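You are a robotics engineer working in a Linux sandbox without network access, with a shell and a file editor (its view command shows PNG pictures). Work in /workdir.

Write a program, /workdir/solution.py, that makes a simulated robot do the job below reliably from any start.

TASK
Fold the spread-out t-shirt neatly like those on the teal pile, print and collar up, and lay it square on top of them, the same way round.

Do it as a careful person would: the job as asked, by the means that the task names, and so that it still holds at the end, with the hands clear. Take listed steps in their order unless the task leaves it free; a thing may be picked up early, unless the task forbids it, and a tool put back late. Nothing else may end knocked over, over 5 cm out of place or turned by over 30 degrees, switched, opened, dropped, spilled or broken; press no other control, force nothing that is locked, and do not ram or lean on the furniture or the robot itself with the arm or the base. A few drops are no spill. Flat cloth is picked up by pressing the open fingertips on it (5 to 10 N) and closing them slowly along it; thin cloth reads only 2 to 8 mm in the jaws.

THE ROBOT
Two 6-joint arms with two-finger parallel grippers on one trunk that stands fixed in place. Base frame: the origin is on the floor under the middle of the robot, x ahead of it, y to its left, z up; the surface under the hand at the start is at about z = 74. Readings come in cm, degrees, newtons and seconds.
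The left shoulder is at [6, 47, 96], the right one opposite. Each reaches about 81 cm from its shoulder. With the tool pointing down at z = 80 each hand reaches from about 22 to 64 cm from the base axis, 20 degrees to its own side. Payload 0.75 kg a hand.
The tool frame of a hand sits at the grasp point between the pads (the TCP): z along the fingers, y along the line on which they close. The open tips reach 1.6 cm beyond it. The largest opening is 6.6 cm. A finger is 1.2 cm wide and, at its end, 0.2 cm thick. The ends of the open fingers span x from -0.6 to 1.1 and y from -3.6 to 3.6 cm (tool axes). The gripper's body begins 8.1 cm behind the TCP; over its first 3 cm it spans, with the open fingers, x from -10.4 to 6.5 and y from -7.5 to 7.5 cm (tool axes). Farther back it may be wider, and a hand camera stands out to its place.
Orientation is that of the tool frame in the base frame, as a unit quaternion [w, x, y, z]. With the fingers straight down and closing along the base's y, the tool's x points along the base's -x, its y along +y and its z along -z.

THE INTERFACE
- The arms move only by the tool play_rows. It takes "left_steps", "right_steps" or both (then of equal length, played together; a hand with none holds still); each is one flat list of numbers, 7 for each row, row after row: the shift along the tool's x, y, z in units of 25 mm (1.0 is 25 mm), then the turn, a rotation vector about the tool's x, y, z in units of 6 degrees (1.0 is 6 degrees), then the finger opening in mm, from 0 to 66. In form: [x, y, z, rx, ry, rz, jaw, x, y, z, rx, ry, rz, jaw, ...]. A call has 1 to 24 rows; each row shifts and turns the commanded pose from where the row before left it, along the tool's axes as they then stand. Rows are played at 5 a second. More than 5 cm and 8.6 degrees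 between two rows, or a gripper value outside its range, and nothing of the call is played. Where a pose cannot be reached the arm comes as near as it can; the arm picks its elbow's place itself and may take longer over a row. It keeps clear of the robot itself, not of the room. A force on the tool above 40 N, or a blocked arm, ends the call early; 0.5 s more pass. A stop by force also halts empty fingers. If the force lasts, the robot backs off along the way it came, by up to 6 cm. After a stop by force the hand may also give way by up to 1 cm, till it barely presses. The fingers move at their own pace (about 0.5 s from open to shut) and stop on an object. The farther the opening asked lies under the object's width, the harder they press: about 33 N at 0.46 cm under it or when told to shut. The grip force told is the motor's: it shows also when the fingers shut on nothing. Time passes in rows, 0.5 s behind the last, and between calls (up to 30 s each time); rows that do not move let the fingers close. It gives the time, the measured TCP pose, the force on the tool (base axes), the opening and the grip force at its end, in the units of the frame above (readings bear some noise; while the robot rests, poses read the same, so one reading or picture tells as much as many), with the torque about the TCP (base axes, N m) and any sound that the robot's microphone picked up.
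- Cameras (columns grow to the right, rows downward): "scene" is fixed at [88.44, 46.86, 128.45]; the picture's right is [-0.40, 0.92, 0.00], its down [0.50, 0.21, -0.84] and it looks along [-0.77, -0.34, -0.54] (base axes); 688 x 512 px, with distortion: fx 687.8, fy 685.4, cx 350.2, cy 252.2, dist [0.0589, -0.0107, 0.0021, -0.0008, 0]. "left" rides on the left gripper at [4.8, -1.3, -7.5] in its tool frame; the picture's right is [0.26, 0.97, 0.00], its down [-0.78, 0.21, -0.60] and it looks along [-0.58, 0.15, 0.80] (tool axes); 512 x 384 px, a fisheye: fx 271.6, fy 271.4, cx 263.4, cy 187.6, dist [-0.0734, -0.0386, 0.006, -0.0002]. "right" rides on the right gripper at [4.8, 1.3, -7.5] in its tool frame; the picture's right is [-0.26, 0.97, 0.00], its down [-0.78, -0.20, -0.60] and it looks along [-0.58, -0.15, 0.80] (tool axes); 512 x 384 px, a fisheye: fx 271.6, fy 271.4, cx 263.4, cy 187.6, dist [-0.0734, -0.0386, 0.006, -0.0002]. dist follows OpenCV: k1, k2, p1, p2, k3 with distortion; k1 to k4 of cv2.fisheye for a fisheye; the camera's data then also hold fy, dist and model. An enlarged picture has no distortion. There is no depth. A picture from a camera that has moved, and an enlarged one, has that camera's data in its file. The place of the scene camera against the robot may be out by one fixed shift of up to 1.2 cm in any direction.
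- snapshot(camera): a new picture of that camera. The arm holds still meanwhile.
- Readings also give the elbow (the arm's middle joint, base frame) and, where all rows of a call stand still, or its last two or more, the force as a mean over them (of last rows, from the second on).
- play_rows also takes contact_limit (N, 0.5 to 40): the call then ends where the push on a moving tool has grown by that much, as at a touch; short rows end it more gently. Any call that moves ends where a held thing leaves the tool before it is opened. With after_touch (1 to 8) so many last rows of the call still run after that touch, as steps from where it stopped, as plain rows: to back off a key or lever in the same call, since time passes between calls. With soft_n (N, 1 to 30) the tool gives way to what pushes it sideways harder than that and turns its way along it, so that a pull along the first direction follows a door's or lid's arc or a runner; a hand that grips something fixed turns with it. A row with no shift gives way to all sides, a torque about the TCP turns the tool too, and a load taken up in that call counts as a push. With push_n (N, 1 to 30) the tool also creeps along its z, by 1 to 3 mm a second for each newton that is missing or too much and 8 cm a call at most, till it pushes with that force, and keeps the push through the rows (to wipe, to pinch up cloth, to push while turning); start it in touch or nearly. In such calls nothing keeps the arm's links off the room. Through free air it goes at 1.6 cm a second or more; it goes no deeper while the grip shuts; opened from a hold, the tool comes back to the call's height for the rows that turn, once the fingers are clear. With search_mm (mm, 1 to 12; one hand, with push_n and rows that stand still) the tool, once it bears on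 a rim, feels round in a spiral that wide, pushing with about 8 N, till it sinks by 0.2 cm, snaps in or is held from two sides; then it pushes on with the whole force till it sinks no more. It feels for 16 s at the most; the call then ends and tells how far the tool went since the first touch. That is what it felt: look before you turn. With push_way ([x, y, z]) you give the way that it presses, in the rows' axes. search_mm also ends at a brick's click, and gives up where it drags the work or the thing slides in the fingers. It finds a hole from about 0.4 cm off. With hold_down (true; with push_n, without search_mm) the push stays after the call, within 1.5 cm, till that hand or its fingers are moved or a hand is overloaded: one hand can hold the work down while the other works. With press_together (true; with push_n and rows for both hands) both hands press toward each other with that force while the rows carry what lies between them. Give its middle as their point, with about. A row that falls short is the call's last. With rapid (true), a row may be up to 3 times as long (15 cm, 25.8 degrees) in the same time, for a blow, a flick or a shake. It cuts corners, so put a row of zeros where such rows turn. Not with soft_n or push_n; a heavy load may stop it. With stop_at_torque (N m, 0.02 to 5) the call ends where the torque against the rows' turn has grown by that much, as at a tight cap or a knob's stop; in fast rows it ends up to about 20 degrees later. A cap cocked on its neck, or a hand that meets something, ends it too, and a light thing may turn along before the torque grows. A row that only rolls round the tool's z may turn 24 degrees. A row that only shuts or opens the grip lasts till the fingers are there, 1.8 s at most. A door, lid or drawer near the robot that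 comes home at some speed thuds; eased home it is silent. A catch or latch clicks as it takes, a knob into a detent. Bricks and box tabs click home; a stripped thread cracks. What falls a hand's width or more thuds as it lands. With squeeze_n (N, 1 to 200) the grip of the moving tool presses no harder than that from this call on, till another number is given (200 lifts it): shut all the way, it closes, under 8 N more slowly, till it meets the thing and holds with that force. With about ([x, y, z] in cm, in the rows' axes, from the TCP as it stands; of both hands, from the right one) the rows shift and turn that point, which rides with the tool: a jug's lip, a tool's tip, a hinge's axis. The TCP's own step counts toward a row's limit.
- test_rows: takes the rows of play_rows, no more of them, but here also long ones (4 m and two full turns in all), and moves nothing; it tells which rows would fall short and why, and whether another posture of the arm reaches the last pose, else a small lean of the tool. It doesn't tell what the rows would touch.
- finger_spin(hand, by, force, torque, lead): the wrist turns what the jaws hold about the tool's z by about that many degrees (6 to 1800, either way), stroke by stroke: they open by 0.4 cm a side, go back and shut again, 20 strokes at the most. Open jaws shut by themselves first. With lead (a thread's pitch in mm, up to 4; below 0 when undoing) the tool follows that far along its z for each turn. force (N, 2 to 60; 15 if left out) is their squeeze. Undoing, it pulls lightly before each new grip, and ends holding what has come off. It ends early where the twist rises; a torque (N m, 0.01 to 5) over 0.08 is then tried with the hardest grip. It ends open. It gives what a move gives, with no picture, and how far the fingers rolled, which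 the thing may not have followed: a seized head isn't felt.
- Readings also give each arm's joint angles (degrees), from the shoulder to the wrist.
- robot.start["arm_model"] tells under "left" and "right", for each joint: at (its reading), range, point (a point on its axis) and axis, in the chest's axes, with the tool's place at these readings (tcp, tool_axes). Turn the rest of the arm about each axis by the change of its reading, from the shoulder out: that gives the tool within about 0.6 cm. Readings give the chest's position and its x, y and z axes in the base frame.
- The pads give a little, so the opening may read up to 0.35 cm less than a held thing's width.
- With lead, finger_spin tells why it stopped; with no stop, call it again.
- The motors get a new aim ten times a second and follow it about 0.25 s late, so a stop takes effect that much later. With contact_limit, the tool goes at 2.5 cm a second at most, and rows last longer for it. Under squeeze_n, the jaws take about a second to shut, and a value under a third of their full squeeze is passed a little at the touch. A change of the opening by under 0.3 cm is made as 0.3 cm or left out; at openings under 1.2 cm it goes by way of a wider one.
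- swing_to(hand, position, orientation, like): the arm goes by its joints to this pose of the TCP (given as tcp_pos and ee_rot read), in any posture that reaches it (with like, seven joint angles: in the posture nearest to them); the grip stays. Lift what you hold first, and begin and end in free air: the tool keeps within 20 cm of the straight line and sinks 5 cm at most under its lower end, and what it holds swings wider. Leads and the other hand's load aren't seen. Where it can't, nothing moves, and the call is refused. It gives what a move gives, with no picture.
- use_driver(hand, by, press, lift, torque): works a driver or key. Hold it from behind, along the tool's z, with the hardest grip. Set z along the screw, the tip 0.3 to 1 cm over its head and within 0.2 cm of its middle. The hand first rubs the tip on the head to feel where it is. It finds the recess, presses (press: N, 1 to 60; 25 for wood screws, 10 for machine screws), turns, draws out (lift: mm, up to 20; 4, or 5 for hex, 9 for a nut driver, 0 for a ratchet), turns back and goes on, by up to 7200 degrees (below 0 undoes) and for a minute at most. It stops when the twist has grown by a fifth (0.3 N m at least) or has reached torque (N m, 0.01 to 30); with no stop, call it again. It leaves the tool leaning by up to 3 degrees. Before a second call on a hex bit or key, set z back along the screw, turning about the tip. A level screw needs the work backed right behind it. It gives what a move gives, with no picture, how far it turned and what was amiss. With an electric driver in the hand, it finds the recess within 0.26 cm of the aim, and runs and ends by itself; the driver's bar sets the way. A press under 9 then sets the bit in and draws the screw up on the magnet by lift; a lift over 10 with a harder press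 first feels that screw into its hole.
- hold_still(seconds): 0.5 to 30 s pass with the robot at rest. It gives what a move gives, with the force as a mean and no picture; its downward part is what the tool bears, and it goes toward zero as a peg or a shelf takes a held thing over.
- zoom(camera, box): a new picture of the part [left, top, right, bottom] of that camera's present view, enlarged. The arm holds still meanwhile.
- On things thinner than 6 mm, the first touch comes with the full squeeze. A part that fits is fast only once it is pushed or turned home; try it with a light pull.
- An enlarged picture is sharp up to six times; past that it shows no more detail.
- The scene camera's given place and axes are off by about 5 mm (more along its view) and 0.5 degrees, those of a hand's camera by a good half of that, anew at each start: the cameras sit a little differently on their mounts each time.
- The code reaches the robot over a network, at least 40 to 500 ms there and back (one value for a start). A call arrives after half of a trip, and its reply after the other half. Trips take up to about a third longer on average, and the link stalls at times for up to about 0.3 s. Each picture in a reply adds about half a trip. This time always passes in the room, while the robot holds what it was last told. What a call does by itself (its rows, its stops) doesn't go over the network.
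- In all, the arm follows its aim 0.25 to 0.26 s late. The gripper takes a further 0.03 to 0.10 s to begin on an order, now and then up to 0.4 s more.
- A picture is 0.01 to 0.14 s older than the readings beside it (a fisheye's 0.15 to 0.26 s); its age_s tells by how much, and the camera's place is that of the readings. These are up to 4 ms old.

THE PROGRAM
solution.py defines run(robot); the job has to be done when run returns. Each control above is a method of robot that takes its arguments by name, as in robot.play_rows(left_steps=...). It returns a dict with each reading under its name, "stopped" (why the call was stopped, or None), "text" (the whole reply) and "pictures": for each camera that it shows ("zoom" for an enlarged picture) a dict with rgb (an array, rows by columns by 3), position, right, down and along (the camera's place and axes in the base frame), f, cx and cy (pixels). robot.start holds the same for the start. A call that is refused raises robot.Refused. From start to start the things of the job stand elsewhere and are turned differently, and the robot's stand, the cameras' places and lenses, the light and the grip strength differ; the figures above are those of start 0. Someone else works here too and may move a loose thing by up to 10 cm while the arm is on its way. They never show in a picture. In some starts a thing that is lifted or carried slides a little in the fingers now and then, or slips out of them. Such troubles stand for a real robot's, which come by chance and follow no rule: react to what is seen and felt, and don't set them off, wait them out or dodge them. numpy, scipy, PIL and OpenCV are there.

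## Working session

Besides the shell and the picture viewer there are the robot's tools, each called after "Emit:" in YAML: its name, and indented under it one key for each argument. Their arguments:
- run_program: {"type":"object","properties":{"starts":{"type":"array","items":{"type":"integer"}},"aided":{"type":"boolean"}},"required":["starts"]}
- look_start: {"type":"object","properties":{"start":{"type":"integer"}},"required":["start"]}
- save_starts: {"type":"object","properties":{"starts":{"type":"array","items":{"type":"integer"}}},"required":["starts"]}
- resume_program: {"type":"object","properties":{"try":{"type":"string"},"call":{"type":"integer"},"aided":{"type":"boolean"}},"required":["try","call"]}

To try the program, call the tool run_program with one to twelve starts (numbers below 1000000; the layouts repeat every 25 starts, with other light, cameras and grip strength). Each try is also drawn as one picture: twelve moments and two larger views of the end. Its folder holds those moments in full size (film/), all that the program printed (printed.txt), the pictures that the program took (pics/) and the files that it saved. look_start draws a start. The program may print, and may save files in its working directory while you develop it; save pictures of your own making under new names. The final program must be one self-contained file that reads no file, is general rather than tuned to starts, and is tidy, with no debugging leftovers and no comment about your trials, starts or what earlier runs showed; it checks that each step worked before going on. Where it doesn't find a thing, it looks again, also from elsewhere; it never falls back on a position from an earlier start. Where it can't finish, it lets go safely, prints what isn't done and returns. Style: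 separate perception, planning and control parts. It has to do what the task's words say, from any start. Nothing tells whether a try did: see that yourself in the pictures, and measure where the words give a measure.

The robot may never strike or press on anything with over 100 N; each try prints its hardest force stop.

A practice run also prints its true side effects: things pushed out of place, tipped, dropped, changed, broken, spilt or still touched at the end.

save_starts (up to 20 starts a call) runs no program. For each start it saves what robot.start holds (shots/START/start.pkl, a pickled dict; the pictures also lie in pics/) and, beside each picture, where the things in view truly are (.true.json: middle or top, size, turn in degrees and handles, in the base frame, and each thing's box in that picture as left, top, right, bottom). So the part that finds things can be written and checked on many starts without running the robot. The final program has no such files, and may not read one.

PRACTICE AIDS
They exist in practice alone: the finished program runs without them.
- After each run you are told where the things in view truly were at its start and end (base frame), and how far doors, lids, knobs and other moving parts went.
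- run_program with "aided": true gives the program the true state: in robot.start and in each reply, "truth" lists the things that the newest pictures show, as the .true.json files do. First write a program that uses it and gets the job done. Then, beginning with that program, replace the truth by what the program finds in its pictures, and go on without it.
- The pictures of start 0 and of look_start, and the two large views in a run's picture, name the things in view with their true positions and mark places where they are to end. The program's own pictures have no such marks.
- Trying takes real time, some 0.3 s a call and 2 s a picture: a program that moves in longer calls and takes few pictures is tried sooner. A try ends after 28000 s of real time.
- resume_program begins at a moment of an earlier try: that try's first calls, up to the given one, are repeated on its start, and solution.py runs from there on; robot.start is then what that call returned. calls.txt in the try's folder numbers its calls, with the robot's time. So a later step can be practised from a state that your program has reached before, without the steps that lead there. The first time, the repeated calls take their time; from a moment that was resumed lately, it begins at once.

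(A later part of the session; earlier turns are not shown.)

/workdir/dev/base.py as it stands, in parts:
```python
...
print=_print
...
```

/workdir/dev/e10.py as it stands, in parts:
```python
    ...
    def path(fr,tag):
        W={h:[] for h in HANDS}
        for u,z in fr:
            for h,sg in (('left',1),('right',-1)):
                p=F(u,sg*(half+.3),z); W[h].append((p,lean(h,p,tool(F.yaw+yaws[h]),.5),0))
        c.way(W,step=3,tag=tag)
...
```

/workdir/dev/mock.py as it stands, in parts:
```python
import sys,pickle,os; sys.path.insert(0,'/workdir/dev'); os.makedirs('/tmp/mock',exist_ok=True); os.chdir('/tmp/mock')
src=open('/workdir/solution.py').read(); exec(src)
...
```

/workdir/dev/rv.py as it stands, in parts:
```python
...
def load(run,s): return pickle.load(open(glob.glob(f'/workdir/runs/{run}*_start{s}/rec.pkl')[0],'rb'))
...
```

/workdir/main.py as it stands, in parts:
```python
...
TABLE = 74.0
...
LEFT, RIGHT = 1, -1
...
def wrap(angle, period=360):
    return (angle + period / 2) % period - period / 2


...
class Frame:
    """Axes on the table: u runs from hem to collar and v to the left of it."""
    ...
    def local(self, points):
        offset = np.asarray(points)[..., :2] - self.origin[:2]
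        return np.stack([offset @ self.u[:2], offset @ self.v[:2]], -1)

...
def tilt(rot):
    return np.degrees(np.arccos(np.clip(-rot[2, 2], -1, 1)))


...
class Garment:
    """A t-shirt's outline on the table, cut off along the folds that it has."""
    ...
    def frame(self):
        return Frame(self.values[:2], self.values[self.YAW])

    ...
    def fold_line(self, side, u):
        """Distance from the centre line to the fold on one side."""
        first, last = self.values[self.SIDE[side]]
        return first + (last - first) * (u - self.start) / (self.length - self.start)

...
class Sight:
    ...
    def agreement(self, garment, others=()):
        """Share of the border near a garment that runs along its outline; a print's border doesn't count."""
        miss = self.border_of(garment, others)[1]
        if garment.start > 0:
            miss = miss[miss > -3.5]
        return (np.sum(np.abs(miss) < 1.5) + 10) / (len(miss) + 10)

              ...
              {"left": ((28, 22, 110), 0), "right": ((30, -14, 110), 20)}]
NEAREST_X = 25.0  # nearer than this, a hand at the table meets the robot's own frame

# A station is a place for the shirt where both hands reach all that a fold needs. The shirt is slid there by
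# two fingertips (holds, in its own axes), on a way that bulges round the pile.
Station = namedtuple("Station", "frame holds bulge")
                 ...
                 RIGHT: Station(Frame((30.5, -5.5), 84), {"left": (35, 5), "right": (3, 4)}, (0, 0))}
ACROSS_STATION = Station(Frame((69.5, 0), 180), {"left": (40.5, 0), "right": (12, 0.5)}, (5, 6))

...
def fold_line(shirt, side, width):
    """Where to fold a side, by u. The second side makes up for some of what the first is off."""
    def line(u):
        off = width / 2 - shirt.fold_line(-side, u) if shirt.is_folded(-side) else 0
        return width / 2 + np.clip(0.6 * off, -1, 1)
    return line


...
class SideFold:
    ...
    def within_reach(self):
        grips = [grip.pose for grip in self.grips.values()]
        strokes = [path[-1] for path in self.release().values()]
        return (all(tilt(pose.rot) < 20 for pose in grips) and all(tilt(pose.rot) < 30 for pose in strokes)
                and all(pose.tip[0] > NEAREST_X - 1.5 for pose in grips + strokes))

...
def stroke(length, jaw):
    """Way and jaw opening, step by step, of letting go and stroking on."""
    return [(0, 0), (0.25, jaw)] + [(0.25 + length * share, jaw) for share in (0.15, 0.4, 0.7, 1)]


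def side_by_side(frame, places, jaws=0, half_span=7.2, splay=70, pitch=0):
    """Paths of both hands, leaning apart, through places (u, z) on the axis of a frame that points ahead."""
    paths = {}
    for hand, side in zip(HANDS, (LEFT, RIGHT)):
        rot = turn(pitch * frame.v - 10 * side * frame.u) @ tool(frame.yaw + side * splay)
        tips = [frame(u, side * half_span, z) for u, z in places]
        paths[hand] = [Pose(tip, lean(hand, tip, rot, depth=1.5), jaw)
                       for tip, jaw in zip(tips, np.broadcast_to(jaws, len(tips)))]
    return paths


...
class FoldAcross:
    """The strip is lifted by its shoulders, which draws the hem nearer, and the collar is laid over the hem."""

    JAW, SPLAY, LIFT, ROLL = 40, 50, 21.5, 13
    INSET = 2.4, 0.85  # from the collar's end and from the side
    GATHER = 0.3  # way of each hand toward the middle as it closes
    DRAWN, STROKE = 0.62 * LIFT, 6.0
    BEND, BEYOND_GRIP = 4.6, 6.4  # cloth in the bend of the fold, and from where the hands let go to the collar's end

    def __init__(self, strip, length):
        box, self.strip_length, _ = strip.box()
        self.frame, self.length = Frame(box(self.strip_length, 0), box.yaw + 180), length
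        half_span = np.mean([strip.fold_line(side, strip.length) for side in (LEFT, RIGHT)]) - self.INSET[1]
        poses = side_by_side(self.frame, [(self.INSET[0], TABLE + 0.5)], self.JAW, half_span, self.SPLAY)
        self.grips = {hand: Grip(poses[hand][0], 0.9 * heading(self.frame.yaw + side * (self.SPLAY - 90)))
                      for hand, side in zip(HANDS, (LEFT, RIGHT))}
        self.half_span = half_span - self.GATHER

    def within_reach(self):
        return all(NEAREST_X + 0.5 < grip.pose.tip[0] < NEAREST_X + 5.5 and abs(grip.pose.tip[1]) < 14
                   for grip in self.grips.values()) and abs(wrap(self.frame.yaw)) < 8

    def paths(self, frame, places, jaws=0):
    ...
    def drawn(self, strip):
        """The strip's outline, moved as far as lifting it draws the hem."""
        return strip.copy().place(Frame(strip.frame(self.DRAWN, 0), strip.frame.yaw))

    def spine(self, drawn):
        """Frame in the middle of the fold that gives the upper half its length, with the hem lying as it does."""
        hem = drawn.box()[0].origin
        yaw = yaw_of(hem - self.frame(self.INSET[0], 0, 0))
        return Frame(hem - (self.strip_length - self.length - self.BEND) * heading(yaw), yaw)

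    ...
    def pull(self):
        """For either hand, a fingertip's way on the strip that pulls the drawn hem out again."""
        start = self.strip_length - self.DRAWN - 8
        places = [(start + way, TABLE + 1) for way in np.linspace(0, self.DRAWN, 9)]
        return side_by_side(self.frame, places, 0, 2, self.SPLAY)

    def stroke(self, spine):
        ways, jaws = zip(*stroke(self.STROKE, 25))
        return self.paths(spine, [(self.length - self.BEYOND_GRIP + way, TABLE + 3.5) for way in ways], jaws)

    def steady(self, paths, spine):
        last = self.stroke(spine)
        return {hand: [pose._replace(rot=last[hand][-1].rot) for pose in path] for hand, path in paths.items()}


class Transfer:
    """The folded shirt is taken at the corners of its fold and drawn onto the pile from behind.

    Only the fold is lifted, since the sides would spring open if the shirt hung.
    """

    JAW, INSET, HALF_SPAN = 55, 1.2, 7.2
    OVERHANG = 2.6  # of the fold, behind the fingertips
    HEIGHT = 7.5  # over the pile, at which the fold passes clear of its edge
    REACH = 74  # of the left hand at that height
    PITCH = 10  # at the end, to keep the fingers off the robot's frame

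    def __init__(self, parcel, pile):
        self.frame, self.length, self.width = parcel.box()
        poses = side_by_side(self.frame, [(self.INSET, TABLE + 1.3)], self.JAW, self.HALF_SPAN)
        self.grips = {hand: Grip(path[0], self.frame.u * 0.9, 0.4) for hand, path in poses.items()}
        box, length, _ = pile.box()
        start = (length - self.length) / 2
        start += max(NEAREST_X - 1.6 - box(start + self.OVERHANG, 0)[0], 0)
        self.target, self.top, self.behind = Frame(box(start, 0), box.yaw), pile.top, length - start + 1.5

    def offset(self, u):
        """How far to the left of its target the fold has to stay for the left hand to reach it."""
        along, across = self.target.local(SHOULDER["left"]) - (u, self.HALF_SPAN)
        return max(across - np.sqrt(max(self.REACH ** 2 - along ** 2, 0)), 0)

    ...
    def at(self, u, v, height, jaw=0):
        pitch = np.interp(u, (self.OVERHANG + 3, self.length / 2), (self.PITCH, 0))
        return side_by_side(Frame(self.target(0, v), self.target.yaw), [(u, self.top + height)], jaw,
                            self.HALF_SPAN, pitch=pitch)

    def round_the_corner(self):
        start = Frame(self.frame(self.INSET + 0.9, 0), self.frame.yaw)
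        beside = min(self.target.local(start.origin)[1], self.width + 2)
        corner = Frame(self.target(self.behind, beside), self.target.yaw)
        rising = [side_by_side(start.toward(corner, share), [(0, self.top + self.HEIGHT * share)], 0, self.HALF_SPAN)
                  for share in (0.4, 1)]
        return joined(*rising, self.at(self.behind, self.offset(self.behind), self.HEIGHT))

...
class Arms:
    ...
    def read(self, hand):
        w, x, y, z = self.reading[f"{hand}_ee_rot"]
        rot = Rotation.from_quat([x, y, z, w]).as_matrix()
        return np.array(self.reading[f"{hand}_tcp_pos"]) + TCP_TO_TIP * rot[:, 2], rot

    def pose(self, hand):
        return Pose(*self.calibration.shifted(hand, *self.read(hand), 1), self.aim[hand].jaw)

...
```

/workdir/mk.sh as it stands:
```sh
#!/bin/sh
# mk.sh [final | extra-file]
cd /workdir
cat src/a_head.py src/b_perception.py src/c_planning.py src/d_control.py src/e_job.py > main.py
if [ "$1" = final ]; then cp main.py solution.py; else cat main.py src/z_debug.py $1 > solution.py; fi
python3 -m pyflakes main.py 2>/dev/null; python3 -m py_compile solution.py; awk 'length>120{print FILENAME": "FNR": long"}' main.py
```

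```bash
cd /workdir && python3 - <<'E'
def sub(path, old, new):
    s=open(path).read(); assert s.count(old)==1,(path,old,s.count(old)); open(path,'w').write(s.replace(old,new))
P,C,D,J='src/b_perception.py','src/c_planning.py','src/d_control.py','src/e_job.py'
sub(P,'miss[miss > -3.5]','miss[miss > -2.5]')
sub(C,'Station(Frame((69.5, 0), 180)','Station(Frame((69.5, 1.5), 181.5)')
sub(C,'''    def stroke(self, spine):
        ways, jaws = zip(*stroke(self.STROKE, 25))
        return self.paths(spine, [(self.length - self.BEYOND_GRIP + way, TABLE + 3.5) for way in ways], jaws)
''','''    def stroke(self, spine):
        """Letting go and stroking on, as far as both hands reach."""
        for length in np.arange(self.STROKE, 0, -0.5):
            ways, jaws = zip(*stroke(length, 25))
            paths = self.paths(spine, [(self.length - self.BEYOND_GRIP + way, TABLE + 3.5) for way in ways], jaws)
            if all(tilt(path[-1].rot) < self.MAX_TILT for path in paths.values()):
                break
        return paths
''')
sub(C,'''        return all(NEAREST_X + 0.5 < grip.pose.tip[0] < NEAREST_X + 5.5 and abs(grip.pose.tip[1]) < 14
                   for grip in self.grips.values()) and abs(wrap(self.frame.yaw)) < 8
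''','''        return (all(NEAREST_X + 0.5 < grip.pose.tip[0] < NEAREST_X + 5 for grip in self.grips.values())
                and all(abs(self.frame(u, 0)[1]) < 4.5 for u in (0, self.strip_length - 6)))
''')
sub(C,'''    JAW, SPLAY, LIFT, ROLL = 40, 50, 21.5, 13
''','''    JAW, SPLAY, LIFT, ROLL = 40, 50, 21.5, 13
    MAX_TILT = 47  # a hand that leans farther has no bend left in its wrist
''')
sub(C,'''        half_span = np.mean([strip.fold_line(side, strip.length) for side in (LEFT, RIGHT)]) - self.INSET[1]
''','''        half_width = np.mean([strip.fold_line(side, strip.length) for side in (LEFT, RIGHT)])
        half_span = max(half_width - self.INSET[1], HALF_SPAN)
''')
sub(C,'''        start = self.strip_length - self.DRAWN - 8
''','''        start = self.strip_length - 2 * self.DRAWN
''')
sub(C,'''NEAREST_X = 25.0  # nearer than this, a hand at the table meets the robot's own frame
''','''NEAREST_X = 25.0  # nearer than this, a hand at the table meets the robot's own frame
HALF_SPAN = 7.2  # half the distance at which the hands can work side by side
''')
sub(C,'half_span=7.2, splay=70','half_span=HALF_SPAN, splay=70')
sub(C,'    JAW, INSET, HALF_SPAN = 55, 1.2, 7.2\n','    JAW, INSET = 55, 1.2\n')
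sub(C,'TABLE + 1.3)], self.JAW, self.HALF_SPAN)','TABLE + 1.3)], self.JAW)')
sub(C,'- (u, self.HALF_SPAN)','- (u, HALF_SPAN)')
sub(C,'''[(u, self.top + height)], jaw,
                            self.HALF_SPAN, pitch=pitch)''','''[(u, self.top + height)], jaw, pitch=pitch)''')
sub(C,'self.HEIGHT * share)], 0, self.HALF_SPAN)','self.HEIGHT * share)])')
E
./mk.sh && python3 dev/mock.py | grep -E "limit|time|Stop"; for r in 029 030 031; do grep -h -B3 "carry<fold_across<run rows=7" runs/${r}_start*/log.txt | grep -E " [lr] p=" | sed 's/dp=.*//' | tr '\n' ' ' | sed 's/  */ /g'; echo; done; grep -h -B6 "hem spine" runs/029*/log.txt | grep -c carry; python3 - <<'E'
import sys; sys.path.insert(0,'/workdir/dev')
exec(open('/workdir/main.py').read())
import pickle,glob
for r in ('029','030'):
  for s in range(25,37):
    st,rec=pickle.load(open(f'/workdir/runs/{r}_start{s}/rec.pkl','rb')); S=rec['states']; tags=[x[0] for x in S]
    i=tags.index('lifted')-1; g=Garment(); g.values=S[i][2]
    f=FoldAcross(g,23.3); sp=f.spine(f.drawn(g)); p=f.stroke(sp)
    print(r,s,f.within_reach(),[np.round(x.pose.tip[:2],1).tolist() for x in f.grips.values()],round(f.frame(39,0)[1],1),'stroke',round(sp.local(p['left'][-1].tip)[0]-sp.local(p['left'][0].tip)[0],1),[round(tilt(x[-1].rot)) for x in p.values()],[round(tilt(x[-1].rot)) for x in f.pull().values()])
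E
```

```text
Stopped: the shirt doesn't lie print up on the pile. Not done: lay it on the pile.
time 168.90000000000006 calls 71
Stopped: the shirt doesn't lie print up on the pile. Not done: lay it on the pile.
time 170.80000000000004 calls 72
 l p=[28.5 8.1 75. ] r p=[27.7 -7. 74.9] l p=[28.3 5.3 75.1] r p=[28. -9. 75.] l p=[28. 7.8 74.9] r p=[28.4 -7. 75.2] l p=[28.9 6.9 75.1] r p=[28.2 -7.8 75.1] l p=[28.9 7.2 75. ] r p=[28.6 -8.2 75. ] l p=[28.5 7.3 75.6] r p=[27.9 -7.5 75. ] l p=[28.6 8.6 74.8] r p=[28.2 -6.5 74.9] l p=[29.7 10.2 74.9] r p=[29.6 -4.9 75.1] l p=[28.4 6. 75. ] r p=[28.7 -8. 75.2] l p=[28.5 7.2 74.9] r p=[28.2 -7.9 74.9] l p=[27.9 7.4 75. ] r p=[28. -7. 75.] l p=[28.7 6.9 75.6] r p=[28.3 -8. 75. ] 
 l p=[28.5 6.8 75. ] r p=[27.9 -7.5 75. ] l p=[28.4 6.6 75. ] r p=[28.1 -7.4 74.9] l p=[28.9 9.5 74.9] r p=[28.1 -7.4 75. ] l p=[29.6 9.5 75. ] r p=[29. -6.6 75.1] r p=[28.2 -4.4 74.6] r p=[27.9 -4.9 75. ] l p=[28.9 7.9 75.6] r p=[28.2 -7.2 75. ] l p=[29. 8.6 74.9] r p=[29. -6.5 74.8] l p=[29.7 8.8 75. ] r p=[29.4 -6.5 75.1] l p=[28.4 6.7 74.9] r p=[28.7 -7.4 75. ] l p=[28.8 7.2 74.9] r p=[28.5 -7.6 74.9] l p=[27.7 6.9 75.1] r p=[27.9 -7.3 75. ] l p=[29.2 7.1 75.8] r p=[28.3 -7.9 75. ] 
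 l p=[30. 2.5 75. ] r p=[29.3 -9.2 75. ] l p=[28.9 10.1 75.1] r p=[28.9 -2.7 74.8] l p=[28.6 7.4 74.9] r p=[28.5 -7.4 75. ] r p=[ 29.7 -10.5 74.7] r p=[ 29.3 -11. 75.1] l p=[29.3 5.3 74.9] r p=[29. -9.3 75.2] l p=[28.9 8.9 74.9] r p=[27.2 -6.6 75.1] l p=[28.5 6.9 75.1] r p=[28.4 -8.4 75. ] l p=[27.6 3.5 74.8] r p=[27.7 -9.1 75.2] l p=[29.3 8.1 75.4] r p=[28.5 -7.4 74.9] l p=[29.4 11.5 75.7] r p=[27.9 -4.6 75. ] l p=[28. 8.6 75. ] r p=[28.3 -6.8 75. ] l p=[26.7 1.2 74.1] l p=[27. 1.7 75. ] l p=[29.5 7.6 74.8] r p=[28.4 -7.2 75.2] l p=[28.9 7.4 74.7] r p=[28.5 -8.8 74.9] l p=[28.3 6.8 75. ] r p=[28.3 -8.3 75. ] l p=[28.4 7.9 75. ] r p=[28.3 -6.5 74.8] l p=[28.5 7.4 75.7] r p=[28.1 -8.1 75. ] 
12
029 25 True [[28.4, 8.2], [27.5, -6.9]] -1.4 stroke 6.2 [37, 28] [32, 26]
029 26 True [[28.0, 5.6], [27.9, -8.9]] -1.8 stroke 6.2 [38, 30] [34, 26]
029 27 True [[27.7, 7.7], [27.8, -7.3]] 0.6 stroke 6.2 [31, 34] [28, 30]
029 28 True [[28.6, 6.9], [27.9, -7.8]] -2.0 stroke 6.2 [39, 29] [35, 26]
029 29 True [[28.6, 7.3], [28.3, -8.2]] -1.2 stroke 6.2 [37, 31] [34, 29]
029 30 True [[28.2, 7.6], [27.5, -7.5]] -1.6 stroke 6.2 [36, 29] [33, 26]
029 31 True [[28.4, 8.7], [27.8, -6.6]] -0.3 stroke 6.3 [34, 32] [30, 30]
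029 32 True [[29.5, 10.0], [29.3, -5.1]] 2.0 stroke 6.2 [33, 42] [28, 39]
029 33 True [[28.2, 6.1], [28.2, -8.3]] -1.1 stroke 6.3 [38, 32] [33, 28]
029 34 True [[28.4, 7.3], [28.1, -7.9]] -0.9 stroke 6.3 [36, 31] [32, 29]
029 35 True [[27.5, 7.6], [27.8, -7.0]] 1.0 stroke 6.2 [30, 35] [27, 30]
029 36 True [[28.3, 7.2], [28.0, -8.1]] -1.1 stroke 6.2 [37, 30] [33, 28]
030 25 True [[28.0, 7.0], [27.6, -7.6]] -1.3 stroke 6.3 [37, 29] [31, 26]
030 26 True [[28.1, 6.8], [27.9, -7.6]] -0.7 stroke 6.2 [36, 32] [31, 29]
030 27 True [[28.7, 9.5], [27.9, -7.5]] -0.6 stroke 6.2 [33, 30] [31, 30]
030 28 True [[29.4, 9.4], [28.8, -6.7]] -0.0 stroke 6.2 [36, 35] [32, 33]
030 29 True [[26.6, 9.7], [26.7, -5.7]] 2.2 stroke 6.2 [25, 33] [23, 33]
030 30 True [[28.5, 7.9], [27.8, -7.1]] -1.3 stroke 6.2 [37, 30] [33, 28]
030 31 True [[28.7, 8.5], [28.8, -6.5]] 1.2 stroke 6.2 [33, 38] [28, 34]
030 32 True [[29.2, 8.6], [29.1, -6.7]] 0.7 stroke 6.3 [34, 39] [31, 35]
030 33 True [[28.2, 6.9], [28.3, -7.5]] -0.1 stroke 6.3 [35, 35] [31, 30]
030 34 True [[28.6, 7.2], [28.3, -7.6]] -0.9 stroke 6.3 [37, 32] [33, 29]
030 35 True [[27.4, 7.1], [27.6, -7.5]] 0.2 stroke 6.2 [31, 33] [28, 29]
030 36 True [[28.6, 7.4], [28.0, -7.9]] -1.5 stroke 6.2 [38, 29] [34, 28]
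```

```bash
cd /workdir && sed -i 's/< NEAREST_X + 5 for grip/< NEAREST_X + 5.5 for grip/' src/c_planning.py && ./mk.sh && cp -r src src_032
```

```text
(no output)
```

Emit:
run_program:
  starts: [50,51,52,53,54,55,56,57,58,59,60,61]
  aided: false

```text
start 50: the program ran to its end; ended at 227 s after 137 calls; force stops 0; side effects: none; picture: runs/032_start50/film.png
truly, at the start (base frame, cm): spread teal t-shirt middle [47.7, 17.6, 74.2], its own corners (two of the hem, then the upper outer ends) [[27.3, -2.3, 74.2], [22.3, 30.6, 74.2], [55.3, 44.2, 74.3], [62.8, -5.7, 74.3]], the middle of its top edge [67.8, 20.6, 74.2], 100% lying open; folded teal t-shirt middle [38.1, -22.5, 77.1], turned -89.0 degrees; folded teal t-shirt middle [38.0, -23.3, 75.0], turned -91.0 degrees
truly, at the end (base frame, cm): spread teal t-shirt middle [35.9, -22.6, 79.5], its own corners (two of the hem, then the upper outer ends) [[44.6, -23.4, 79.2], [45.0, -25.9, 79.4], [39.0, -16.0, 79.9], [36.2, -28.2, 79.0]], the middle of its top edge [47.0, -22.5, 78.3], 26% lying open; folded teal t-shirt middle [37.7, -22.5, 77.1], turned -89.0 degrees; folded teal t-shirt middle [38.0, -23.3, 75.0], turned -91.0 degrees
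The shirt is folded and lies on the pile.

start 51: the program ran to its end; ended at 185 s after 137 calls; force stops 0; side effects: none; picture: runs/032_start51/film.png
truly, at the start (base frame, cm): spread teal t-shirt middle [44.8, 14.3, 74.2], its own corners (two of the hem, then the upper outer ends) [[22.1, -2.9, 74.2], [21.2, 30.3, 74.2], [55.6, 39.8, 74.3], [56.9, -10.6, 74.3]], the middle of its top edge [65.1, 14.8, 74.2], 100% lying open; folded teal t-shirt middle [33.1, -27.5, 77.1], turned -89.0 degrees; folded teal t-shirt middle [33.0, -28.3, 75.0], turned -91.0 degrees
truly, at the end (base frame, cm): spread teal t-shirt middle [31.5, -27.8, 79.3], its own corners (two of the hem, then the upper outer ends) [[38.5, -26.0, 79.0], [38.6, -30.4, 79.0], [35.5, -21.6, 79.6], [33.6, -29.4, 78.6]], the middle of its top edge [43.7, -26.3, 78.3], 30% lying open; folded teal t-shirt middle [33.1, -27.5, 77.1], turned -89.0 degrees; folded teal t-shirt middle [33.0, -28.3, 75.0], turned -91.0 degrees
The shirt is folded and lies on the pile.

start 52: the program ran to its end; ended at 202 s after 137 calls; force stops 0; side effects: none; picture: runs/032_start52/film.png
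truly, at the start (base frame, cm): spread teal t-shirt middle [49.1, 15.5, 74.2], its own corners (two of the hem, then the upper outer ends) [[29.5, -5.2, 74.2], [23.2, 27.5, 74.2], [55.7, 42.4, 74.3], [65.1, -7.1, 74.3]], the middle of its top edge [69.0, 19.3, 74.2], 100% lying open; folded teal t-shirt middle [33.1, -27.5, 77.1], turned -89.0 degrees; folded teal t-shirt middle [33.0, -28.3, 75.0], turned -91.0 degrees
truly, at the end (base frame, cm): spread teal t-shirt middle [31.8, -27.6, 79.4], its own corners (two of the hem, then the upper outer ends) [[39.4, -27.4, 79.1], [39.1, -29.7, 79.2], [35.4, -21.0, 79.4], [35.9, -32.0, 79.0]], the middle of its top edge [43.6, -26.9, 79.0], 27% lying open; folded teal t-shirt middle [32.6, -27.5, 77.1], turned -89.0 degrees; folded teal t-shirt middle [33.0, -28.3, 75.0], turned -91.0 degrees
The shirt is folded and lies on the pile.

start 53: the program ran to its end; ended at 236 s after 147 calls; force stops 0; side effects: none; picture: runs/032_start53/film.png
truly, at the start (base frame, cm): spread teal t-shirt middle [41.2, 14.2, 74.2], its own corners (two of the hem, then the upper outer ends) [[17.9, -2.3, 74.2], [18.2, 31.0, 74.2], [52.9, 39.3, 74.3], [52.5, -11.1, 74.3]], the middle of its top edge [61.5, 14.1, 74.2], 100% lying open; folded teal t-shirt middle [33.1, -27.5, 77.1], turned -89.0 degrees; folded teal t-shirt middle [33.0, -28.3, 75.0], turned -91.0 degrees
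truly, at the end (base frame, cm): spread teal t-shirt middle [31.2, -28.2, 79.4], its own corners (two of the hem, then the upper outer ends) [[39.7, -26.4, 79.2], [39.2, -30.1, 78.8], [35.7, -22.4, 79.5], [30.3, -32.1, 79.1]], the middle of its top edge [43.2, -27.5, 78.3], 27% lying open; folded teal t-shirt middle [32.9, -27.5, 77.1], turned -89.0 degrees; folded teal t-shirt middle [33.0, -28.3, 75.0], turned -91.0 degrees
The shirt is folded and lies on the pile.

start 54: the program ran to its end; ended at 217 s after 137 calls; force stops 0; side effects: none; picture: runs/032_start54/film.png
truly, at the start (base frame, cm): spread teal t-shirt middle [49.2, 20.3, 74.2], its own corners (two of the hem, then the upper outer ends) [[29.4, -0.2, 74.2], [23.5, 32.6, 74.2], [56.0, 47.2, 74.3], [65.0, -2.5, 74.3]], the middle of its top edge [69.2, 23.9, 74.2], 100% lying open; folded teal t-shirt middle [38.1, -22.5, 77.1], turned -89.0 degrees; folded teal t-shirt middle [38.0, -23.3, 75.0], turned -91.0 degrees
truly, at the end (base frame, cm): spread teal t-shirt middle [36.7, -22.4, 79.4], its own corners (two of the hem, then the upper outer ends) [[44.2, -21.8, 79.1], [44.2, -24.4, 79.1], [41.0, -17.3, 79.9], [37.4, -23.6, 78.6]], the middle of its top edge [48.5, -22.8, 78.3], 29% lying open; folded teal t-shirt middle [38.1, -22.5, 77.1], turned -89.0 degrees; folded teal t-shirt middle [38.0, -23.3, 75.0], turned -91.0 degrees
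The shirt is folded and lies on the pile.

start 55: the program ran to its end; ended at 206 s after 137 calls; force stops 0; side effects: none; picture: runs/032_start55/film.png
truly, at the start (base frame, cm): spread teal t-shirt middle [44.2, 15.2, 74.2], its own corners (two of the hem, then the upper outer ends) [[20.1, 0.0, 74.2], [22.1, 33.2, 74.2], [57.2, 39.6, 74.3], [54.1, -10.7, 74.3]], the middle of its top edge [64.5, 13.9, 74.2], 100% lying open; folded teal t-shirt middle [33.1, -27.5, 77.1], turned -89.0 degrees; folded teal t-shirt middle [33.0, -28.3, 75.0], turned -91.0 degrees
truly, at the end (base frame, cm): spread teal t-shirt middle [30.8, -28.2, 79.3], its own corners (two of the hem, then the upper outer ends) [[37.8, -28.3, 79.0], [37.5, -30.6, 79.3], [35.2, -21.7, 79.8], [35.2, -33.4, 79.0]], the middle of its top edge [43.1, -28.1, 78.3], 28% lying open; folded teal t-shirt middle [33.0, -27.5, 77.1], turned -89.0 degrees; folded teal t-shirt middle [33.0, -28.3, 75.0], turned -91.0 degrees
The shirt is folded and lies on the pile.

start 56: the program ran to its end; ended at 228 s after 137 calls; force stops 0; side effects: none; picture: runs/032_start56/film.png
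truly, at the start (base frame, cm): spread teal t-shirt middle [49.4, 21.9, 74.2], its own corners (two of the hem, then the upper outer ends) [[24.5, 8.1, 74.2], [28.4, 41.2, 74.2], [63.8, 45.6, 74.3], [57.8, -4.5, 74.3]], the middle of its top edge [69.6, 19.6, 74.2], 100% lying open; folded teal t-shirt middle [38.1, -22.5, 77.1], turned -89.0 degrees; folded teal t-shirt middle [38.0, -23.3, 75.0], turned -91.0 degrees
truly, at the end (base frame, cm): spread teal t-shirt middle [36.2, -23.4, 79.3], its own corners (two of the hem, then the upper outer ends) [[43.6, -22.6, 79.0], [43.1, -26.9, 79.1], [40.7, -17.2, 79.5], [37.8, -24.9, 78.6]], the middle of its top edge [48.6, -23.9, 78.3], 30% lying open; folded teal t-shirt middle [38.1, -22.5, 77.1], turned -89.0 degrees; folded teal t-shirt middle [38.0, -23.3, 75.0], turned -91.0 degrees
The shirt is folded and lies on the pile.

start 57: the program ran to its end; ended at 245 s after 137 calls; force stops 0; side effects: none; picture: runs/032_start57/film.png
truly, at the start (base frame, cm): spread teal t-shirt middle [42.5, 13.4, 74.2], its own corners (two of the hem, then the upper outer ends) [[19.0, -2.7, 74.2], [19.8, 30.6, 74.2], [54.6, 38.3, 74.3], [53.4, -12.1, 74.3]], the middle of its top edge [62.8, 12.9, 74.2], 100% lying open; folded teal t-shirt middle [33.1, -27.5, 77.1], turned -89.0 degrees; folded teal t-shirt middle [33.0, -28.3, 75.0], turned -91.0 degrees
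truly, at the end (base frame, cm): spread teal t-shirt middle [31.4, -28.1, 79.4], its own corners (two of the hem, then the upper outer ends) [[38.6, -26.5, 79.0], [38.6, -30.4, 79.0], [36.5, -22.6, 79.7], [32.8, -32.6, 79.0]], the middle of its top edge [43.8, -28.0, 78.3], 28% lying open; folded teal t-shirt middle [33.0, -27.5, 77.1], turned -89.0 degrees; folded teal t-shirt middle [33.0, -28.3, 75.0], turned -91.0 degrees
The shirt is folded and lies on the pile.

start 58: the program ran to its end; ended at 196 s after 137 calls; force stops 0; side effects: none; picture: runs/032_start58/film.png
truly, at the start (base frame, cm): spread teal t-shirt middle [45.2, 12.0, 74.2], its own corners (two of the hem, then the upper outer ends) [[21.8, -4.3, 74.2], [22.3, 29.0, 74.2], [57.0, 37.1, 74.3], [56.3, -13.4, 74.3]], the middle of its top edge [65.5, 11.7, 74.2], 100% lying open; folded teal t-shirt middle [33.1, -27.5, 77.1], turned -89.0 degrees; folded teal t-shirt middle [33.0, -28.3, 75.0], turned -91.0 degrees
truly, at the end (base frame, cm): spread teal t-shirt middle [31.4, -28.3, 79.4], its own corners (two of the hem, then the upper outer ends) [[40.3, -26.0, 79.1], [39.9, -30.0, 78.9], [35.5, -22.9, 79.5], [31.4, -33.6, 79.0]], the middle of its top edge [43.2, -28.5, 78.3], 27% lying open; folded teal t-shirt middle [33.1, -27.5, 77.1], turned -89.0 degrees; folded teal t-shirt middle [33.0, -28.3, 75.0], turned -91.0 degrees
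The shirt is folded and lies on the pile.

start 59: the program ran to its end; ended at 214 s after 137 calls; force stops 0; side effects: none; picture: runs/032_start59/film.png
truly, at the start (base frame, cm): spread teal t-shirt middle [49.1, 20.3, 74.2], its own corners (two of the hem, then the upper outer ends) [[28.2, 0.9, 74.2], [24.1, 33.9, 74.2], [57.4, 46.7, 74.3], [63.6, -3.4, 74.3]], the middle of its top edge [69.2, 22.8, 74.2], 100% lying open; folded teal t-shirt middle [38.1, -22.5, 77.1], turned -89.0 degrees; folded teal t-shirt middle [38.0, -23.3, 75.0], turned -91.0 degrees
truly, at the end (base frame, cm): spread teal t-shirt middle [36.7, -22.9, 79.3], its own corners (two of the hem, then the upper outer ends) [[43.8, -21.1, 79.0], [43.5, -25.9, 79.1], [41.6, -18.3, 79.5], [41.0, -23.7, 78.6]], the middle of its top edge [48.8, -22.6, 78.4], 30% lying open
The shirt is folded and lies on the pile.

start 60: the program ran to its end; ended at 187 s after 137 calls; force stops 0; side effects: none; picture: runs/032_start60/film.png
truly, at the start (base frame, cm): spread teal t-shirt middle [43.5, 16.8, 74.2], its own corners (two of the hem, then the upper outer ends) [[18.9, 2.4, 74.2], [22.0, 35.6, 74.2], [57.3, 40.9, 74.3], [52.6, -9.4, 74.3]], the middle of its top edge [63.7, 14.9, 74.2], 100% lying open; folded teal t-shirt middle [33.1, -27.5, 77.1], turned -89.0 degrees; folded teal t-shirt middle [33.0, -28.3, 75.0], turned -91.0 degrees
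truly, at the end (base frame, cm): spread teal t-shirt middle [31.8, -28.2, 79.3], its own corners (two of the hem, then the upper outer ends) [[38.5, -26.6, 78.9], [38.7, -30.5, 79.1], [36.6, -22.4, 79.8], [34.1, -30.1, 78.9]], the middle of its top edge [44.0, -29.6, 78.5], 28% lying open; folded teal t-shirt middle [33.1, -27.5, 77.1], turned -89.0 degrees; folded teal t-shirt middle [33.0, -28.3, 75.0], turned -91.0 degrees
The shirt is folded and lies on the pile.

start 61: the program ran to its end; ended at 233 s after 147 calls; force stops 0; side effects: none; picture: runs/032_start61/film.png
truly, at the start (base frame, cm): spread teal t-shirt middle [43.7, 13.2, 74.2], its own corners (two of the hem, then the upper outer ends) [[21.4, -4.6, 74.2], [19.7, 28.7, 74.2], [53.9, 39.0, 74.3], [56.4, -11.4, 74.3]], the middle of its top edge [64.0, 14.3, 74.2], 100% lying open; folded teal t-shirt middle [33.1, -27.5, 77.1], turned -89.0 degrees; folded teal t-shirt middle [33.0, -28.3, 75.0], turned -91.0 degrees
truly, at the end (base frame, cm): spread teal t-shirt middle [31.4, -28.4, 79.3], its own corners (two of the hem, then the upper outer ends) [[39.2, -26.0, 79.2], [38.9, -30.2, 79.0], [35.5, -22.6, 79.5], [33.6, -31.5, 79.1]], the middle of its top edge [43.4, -28.3, 78.3], 29% lying open; folded teal t-shirt middle [32.5, -27.5, 77.1], turned -88.0 degrees; folded teal t-shirt middle [33.0, -28.3, 75.0], turned -91.0 degrees
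The shirt is folded and lies on the pile.
```

```bash
cd /workdir && ls && ls runs | tail -15 && python3 dev/fin.py 032 50,51,52,53,54,55,56,57,58,59,60,61; cat dev/fin.py; grep -E "PARCEL|STACK|>>" runs/032_start*/log.txt | head -80
```

```text
__pycache__
dev
main.py
mk.sh
pics
runs
shots
solution.py
src
src_018
src_019
src_021
src_029
src_032
start0
031_start34
031_start35
031_start36
032_start50
032_start51
032_start52
032_start53
032_start54
032_start55
032_start56
032_start57
032_start58
032_start59
032_start60
032_start61
"""fin.py run starts: final scene crop and the two right-camera pictures"""
import sys, cv2, numpy as np, glob
run=sys.argv[1]; cols=[]
for s in sys.argv[2].split(','):
    d=f'/workdir/runs/{run}_start{s}'
    f=cv2.imread(sorted(glob.glob(d+'/film/*.png'))[-1])
    def crop(im,side):
        b,g,r=cv2.GaussianBlur(im,(0,0),1).astype(float).transpose(2,0,1)
        lo,hi=np.percentile(r,(90,98)); m=(r>=lo)&(r<=hi); k=[np.median(c[m]) for c in (b,g,r)]
        b,g,r=b*186/k[0],g*200/k[1],r*208/k[2]
        t=(np.minimum(g-r,1.5*(b-r))/(g+r+20)>.16).astype(np.uint8)
        t=cv2.morphologyEx(t,cv2.MORPH_OPEN,np.ones((7,7),np.uint8))
        n,l,st,c=cv2.connectedComponentsWithStats(t)
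        if n<2: return np.zeros((300,300,3),np.uint8)
        i=1+st[1:,4].argmax(); x,y,w,h,_=st[i]
        return cv2.resize(cv2.getRectSubPix(im,(side,side),(x+w/2,y+h/2)),(300,300),interpolation=cv2.INTER_CUBIC)
    P=sorted(glob.glob(d+'/pics/*_right.png'))[-2:]
    col=np.vstack([crop(f,200)]+[crop(cv2.imread(p),230) for p in P])
    cv2.putText(col,s,(3,16),0,.6,(0,0,255),2); cols.append(col)
cv2.imwrite('/workdir/pics/s.png',np.hstack(cols))
runs/032_start50/log.txt:   PARCEL at [39.8  1. ] yaw -5.4 L=22.6 W=16.8 out=1.4 print=56
runs/032_start50/log.txt:   PARCEL at [39.8  1. ] yaw -5.4 L=22.6 W=16.8 out=inf print=0
runs/032_start50/log.txt:   STACK out 1.1 print 57 [8.1 1. ]
runs/032_start50/log.txt:   PARCEL at [39.8  1. ] yaw -5.4 L=22.6 W=16.8 out=inf print=0
runs/032_start51/log.txt:   PARCEL at [41.6  0.3] yaw 0.6 L=23.3 W=18.1 out=1.0 print=65
runs/032_start51/log.txt:   PARCEL at [41.6  0.3] yaw 0.6 L=23.3 W=18.1 out=inf print=0
runs/032_start51/log.txt:   STACK out 1.4 print 56 [9.4 0.1]
runs/032_start51/log.txt:   PARCEL at [41.6  0.3] yaw 0.6 L=23.3 W=18.1 out=inf print=0
runs/032_start52/log.txt:   PARCEL at [41.4  1.2] yaw -2.9 L=22.6 W=17.1 out=0.9 print=68
runs/032_start52/log.txt:   PARCEL at [41.4  1.2] yaw -2.9 L=22.6 W=17.1 out=inf print=0
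runs/032_start52/log.txt:   STACK out 1.3 print 59 [9.8 0.1]
runs/032_start52/log.txt:   PARCEL at [41.4  1.2] yaw -2.9 L=22.6 W=17.1 out=inf print=0
runs/032_start53/log.txt:   PARCEL at [41.2 -3.2] yaw 4.5 L=22.2 W=17.1 out=1.2 print=61
runs/032_start53/log.txt:   PARCEL at [41.2 -3.2] yaw 4.5 L=22.2 W=17.1 out=inf print=0
runs/032_start53/log.txt:   STACK out 1.3 print 57 [9.1 0. ]
runs/032_start53/log.txt:   PARCEL at [41.2 -3.2] yaw 4.5 L=22.2 W=17.1 out=inf print=0
runs/032_start54/log.txt:   PARCEL at [41.1  1.1] yaw 0.5 L=22.2 W=18.3 out=1.0 print=53
runs/032_start54/log.txt:   PARCEL at [41.1  1.1] yaw 0.5 L=22.2 W=18.3 out=2.1 print=0
runs/032_start54/log.txt:   STACK out 1.4 print 48 [9.7 0.1]
runs/032_start54/log.txt:   PARCEL at [41.1  1.1] yaw 0.5 L=22.2 W=18.3 out=2.1 print=0
runs/032_start55/log.txt:   PARCEL at [40.8  0.5] yaw 3.2 L=22.7 W=16.7 out=1.1 print=66
runs/032_start55/log.txt:   PARCEL at [40.8  0.5] yaw 3.2 L=22.7 W=16.7 out=inf print=0
runs/032_start55/log.txt:   STACK out 1.4 print 64 [8.9 0.2]
runs/032_start55/log.txt:   PARCEL at [40.8  0.5] yaw 3.2 L=22.7 W=16.7 out=inf print=0
runs/032_start56/log.txt:   PARCEL at [43.7  2.2] yaw -9.6 L=22.7 W=17.5 out=1.0 print=56
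runs/032_start56/log.txt:   PARCEL at [43.7  2.2] yaw -9.6 L=22.7 W=17.5 out=inf print=0
runs/032_start56/log.txt:   STACK out 1.9 print 54 [10.1 -0.6]
runs/032_start56/log.txt:   PARCEL at [43.7  2.2] yaw -9.6 L=22.7 W=17.5 out=inf print=0
runs/032_start57/log.txt:   PARCEL at [42.7  0.1] yaw -3.9 L=22.5 W=17.4 out=1.1 print=60
runs/032_start57/log.txt:   PARCEL at [42.7  0.1] yaw -3.9 L=22.5 W=17.4 out=inf print=0
runs/032_start57/log.txt:   STACK out 1.1 print 50 [10.  -0.4]
runs/032_start57/log.txt:   PARCEL at [42.7  0.1] yaw -3.9 L=22.5 W=17.4 out=inf print=0
runs/032_start58/log.txt:   PARCEL at [40.2 -1.7] yaw 0.0 L=22.0 W=17.3 out=0.9 print=57
runs/032_start58/log.txt:   PARCEL at [40.2 -1.7] yaw 0.0 L=22.0 W=17.3 out=inf print=0
runs/032_start58/log.txt:   STACK out 1.2 print 57 [ 9.3 -0.2]
runs/032_start58/log.txt:   PARCEL at [40.2 -1.7] yaw 0.0 L=22.0 W=17.3 out=inf print=0
runs/032_start59/log.txt:   PARCEL at [42.4 -0.7] yaw -2.2 L=23.0 W=17.9 out=0.6 print=59
runs/032_start59/log.txt:   PARCEL at [42.4 -0.7] yaw -2.2 L=23.0 W=17.9 out=0.4 print=0
runs/032_start59/log.txt:   STACK out 1.0 print 58 [10.   0.1]
runs/032_start59/log.txt:   PARCEL at [42.4 -0.7] yaw -2.2 L=23.0 W=17.9 out=0.4 print=0
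runs/032_start60/log.txt:   PARCEL at [41.9  1.1] yaw 0.0 L=22.7 W=17.4 out=1.4 print=43
runs/032_start60/log.txt:   PARCEL at [41.9  1.1] yaw 0.0 L=22.7 W=17.4 out=inf print=0
runs/032_start60/log.txt:   STACK out 1.6 print 54 [ 9.9 -0.6]
runs/032_start60/log.txt:   PARCEL at [41.9  1.1] yaw 0.0 L=22.7 W=17.4 out=inf print=0
runs/032_start61/log.txt:   PARCEL at [42.3  3.4] yaw -6.6 L=22.5 W=17.9 out=0.7 print=68
runs/032_start61/log.txt:   PARCEL at [42.3  3.4] yaw -6.7 L=22.5 W=17.9 out=0.8 print=67
runs/032_start61/log.txt:   PARCEL at [42.3  3.4] yaw -6.7 L=22.5 W=17.9 out=inf print=0
runs/032_start61/log.txt:   STACK out 1.6 print 56 [ 9.9 -0.9]
runs/032_start61/log.txt:   PARCEL at [42.3  3.4] yaw -6.7 L=22.5 W=17.9 out=inf print=0
```

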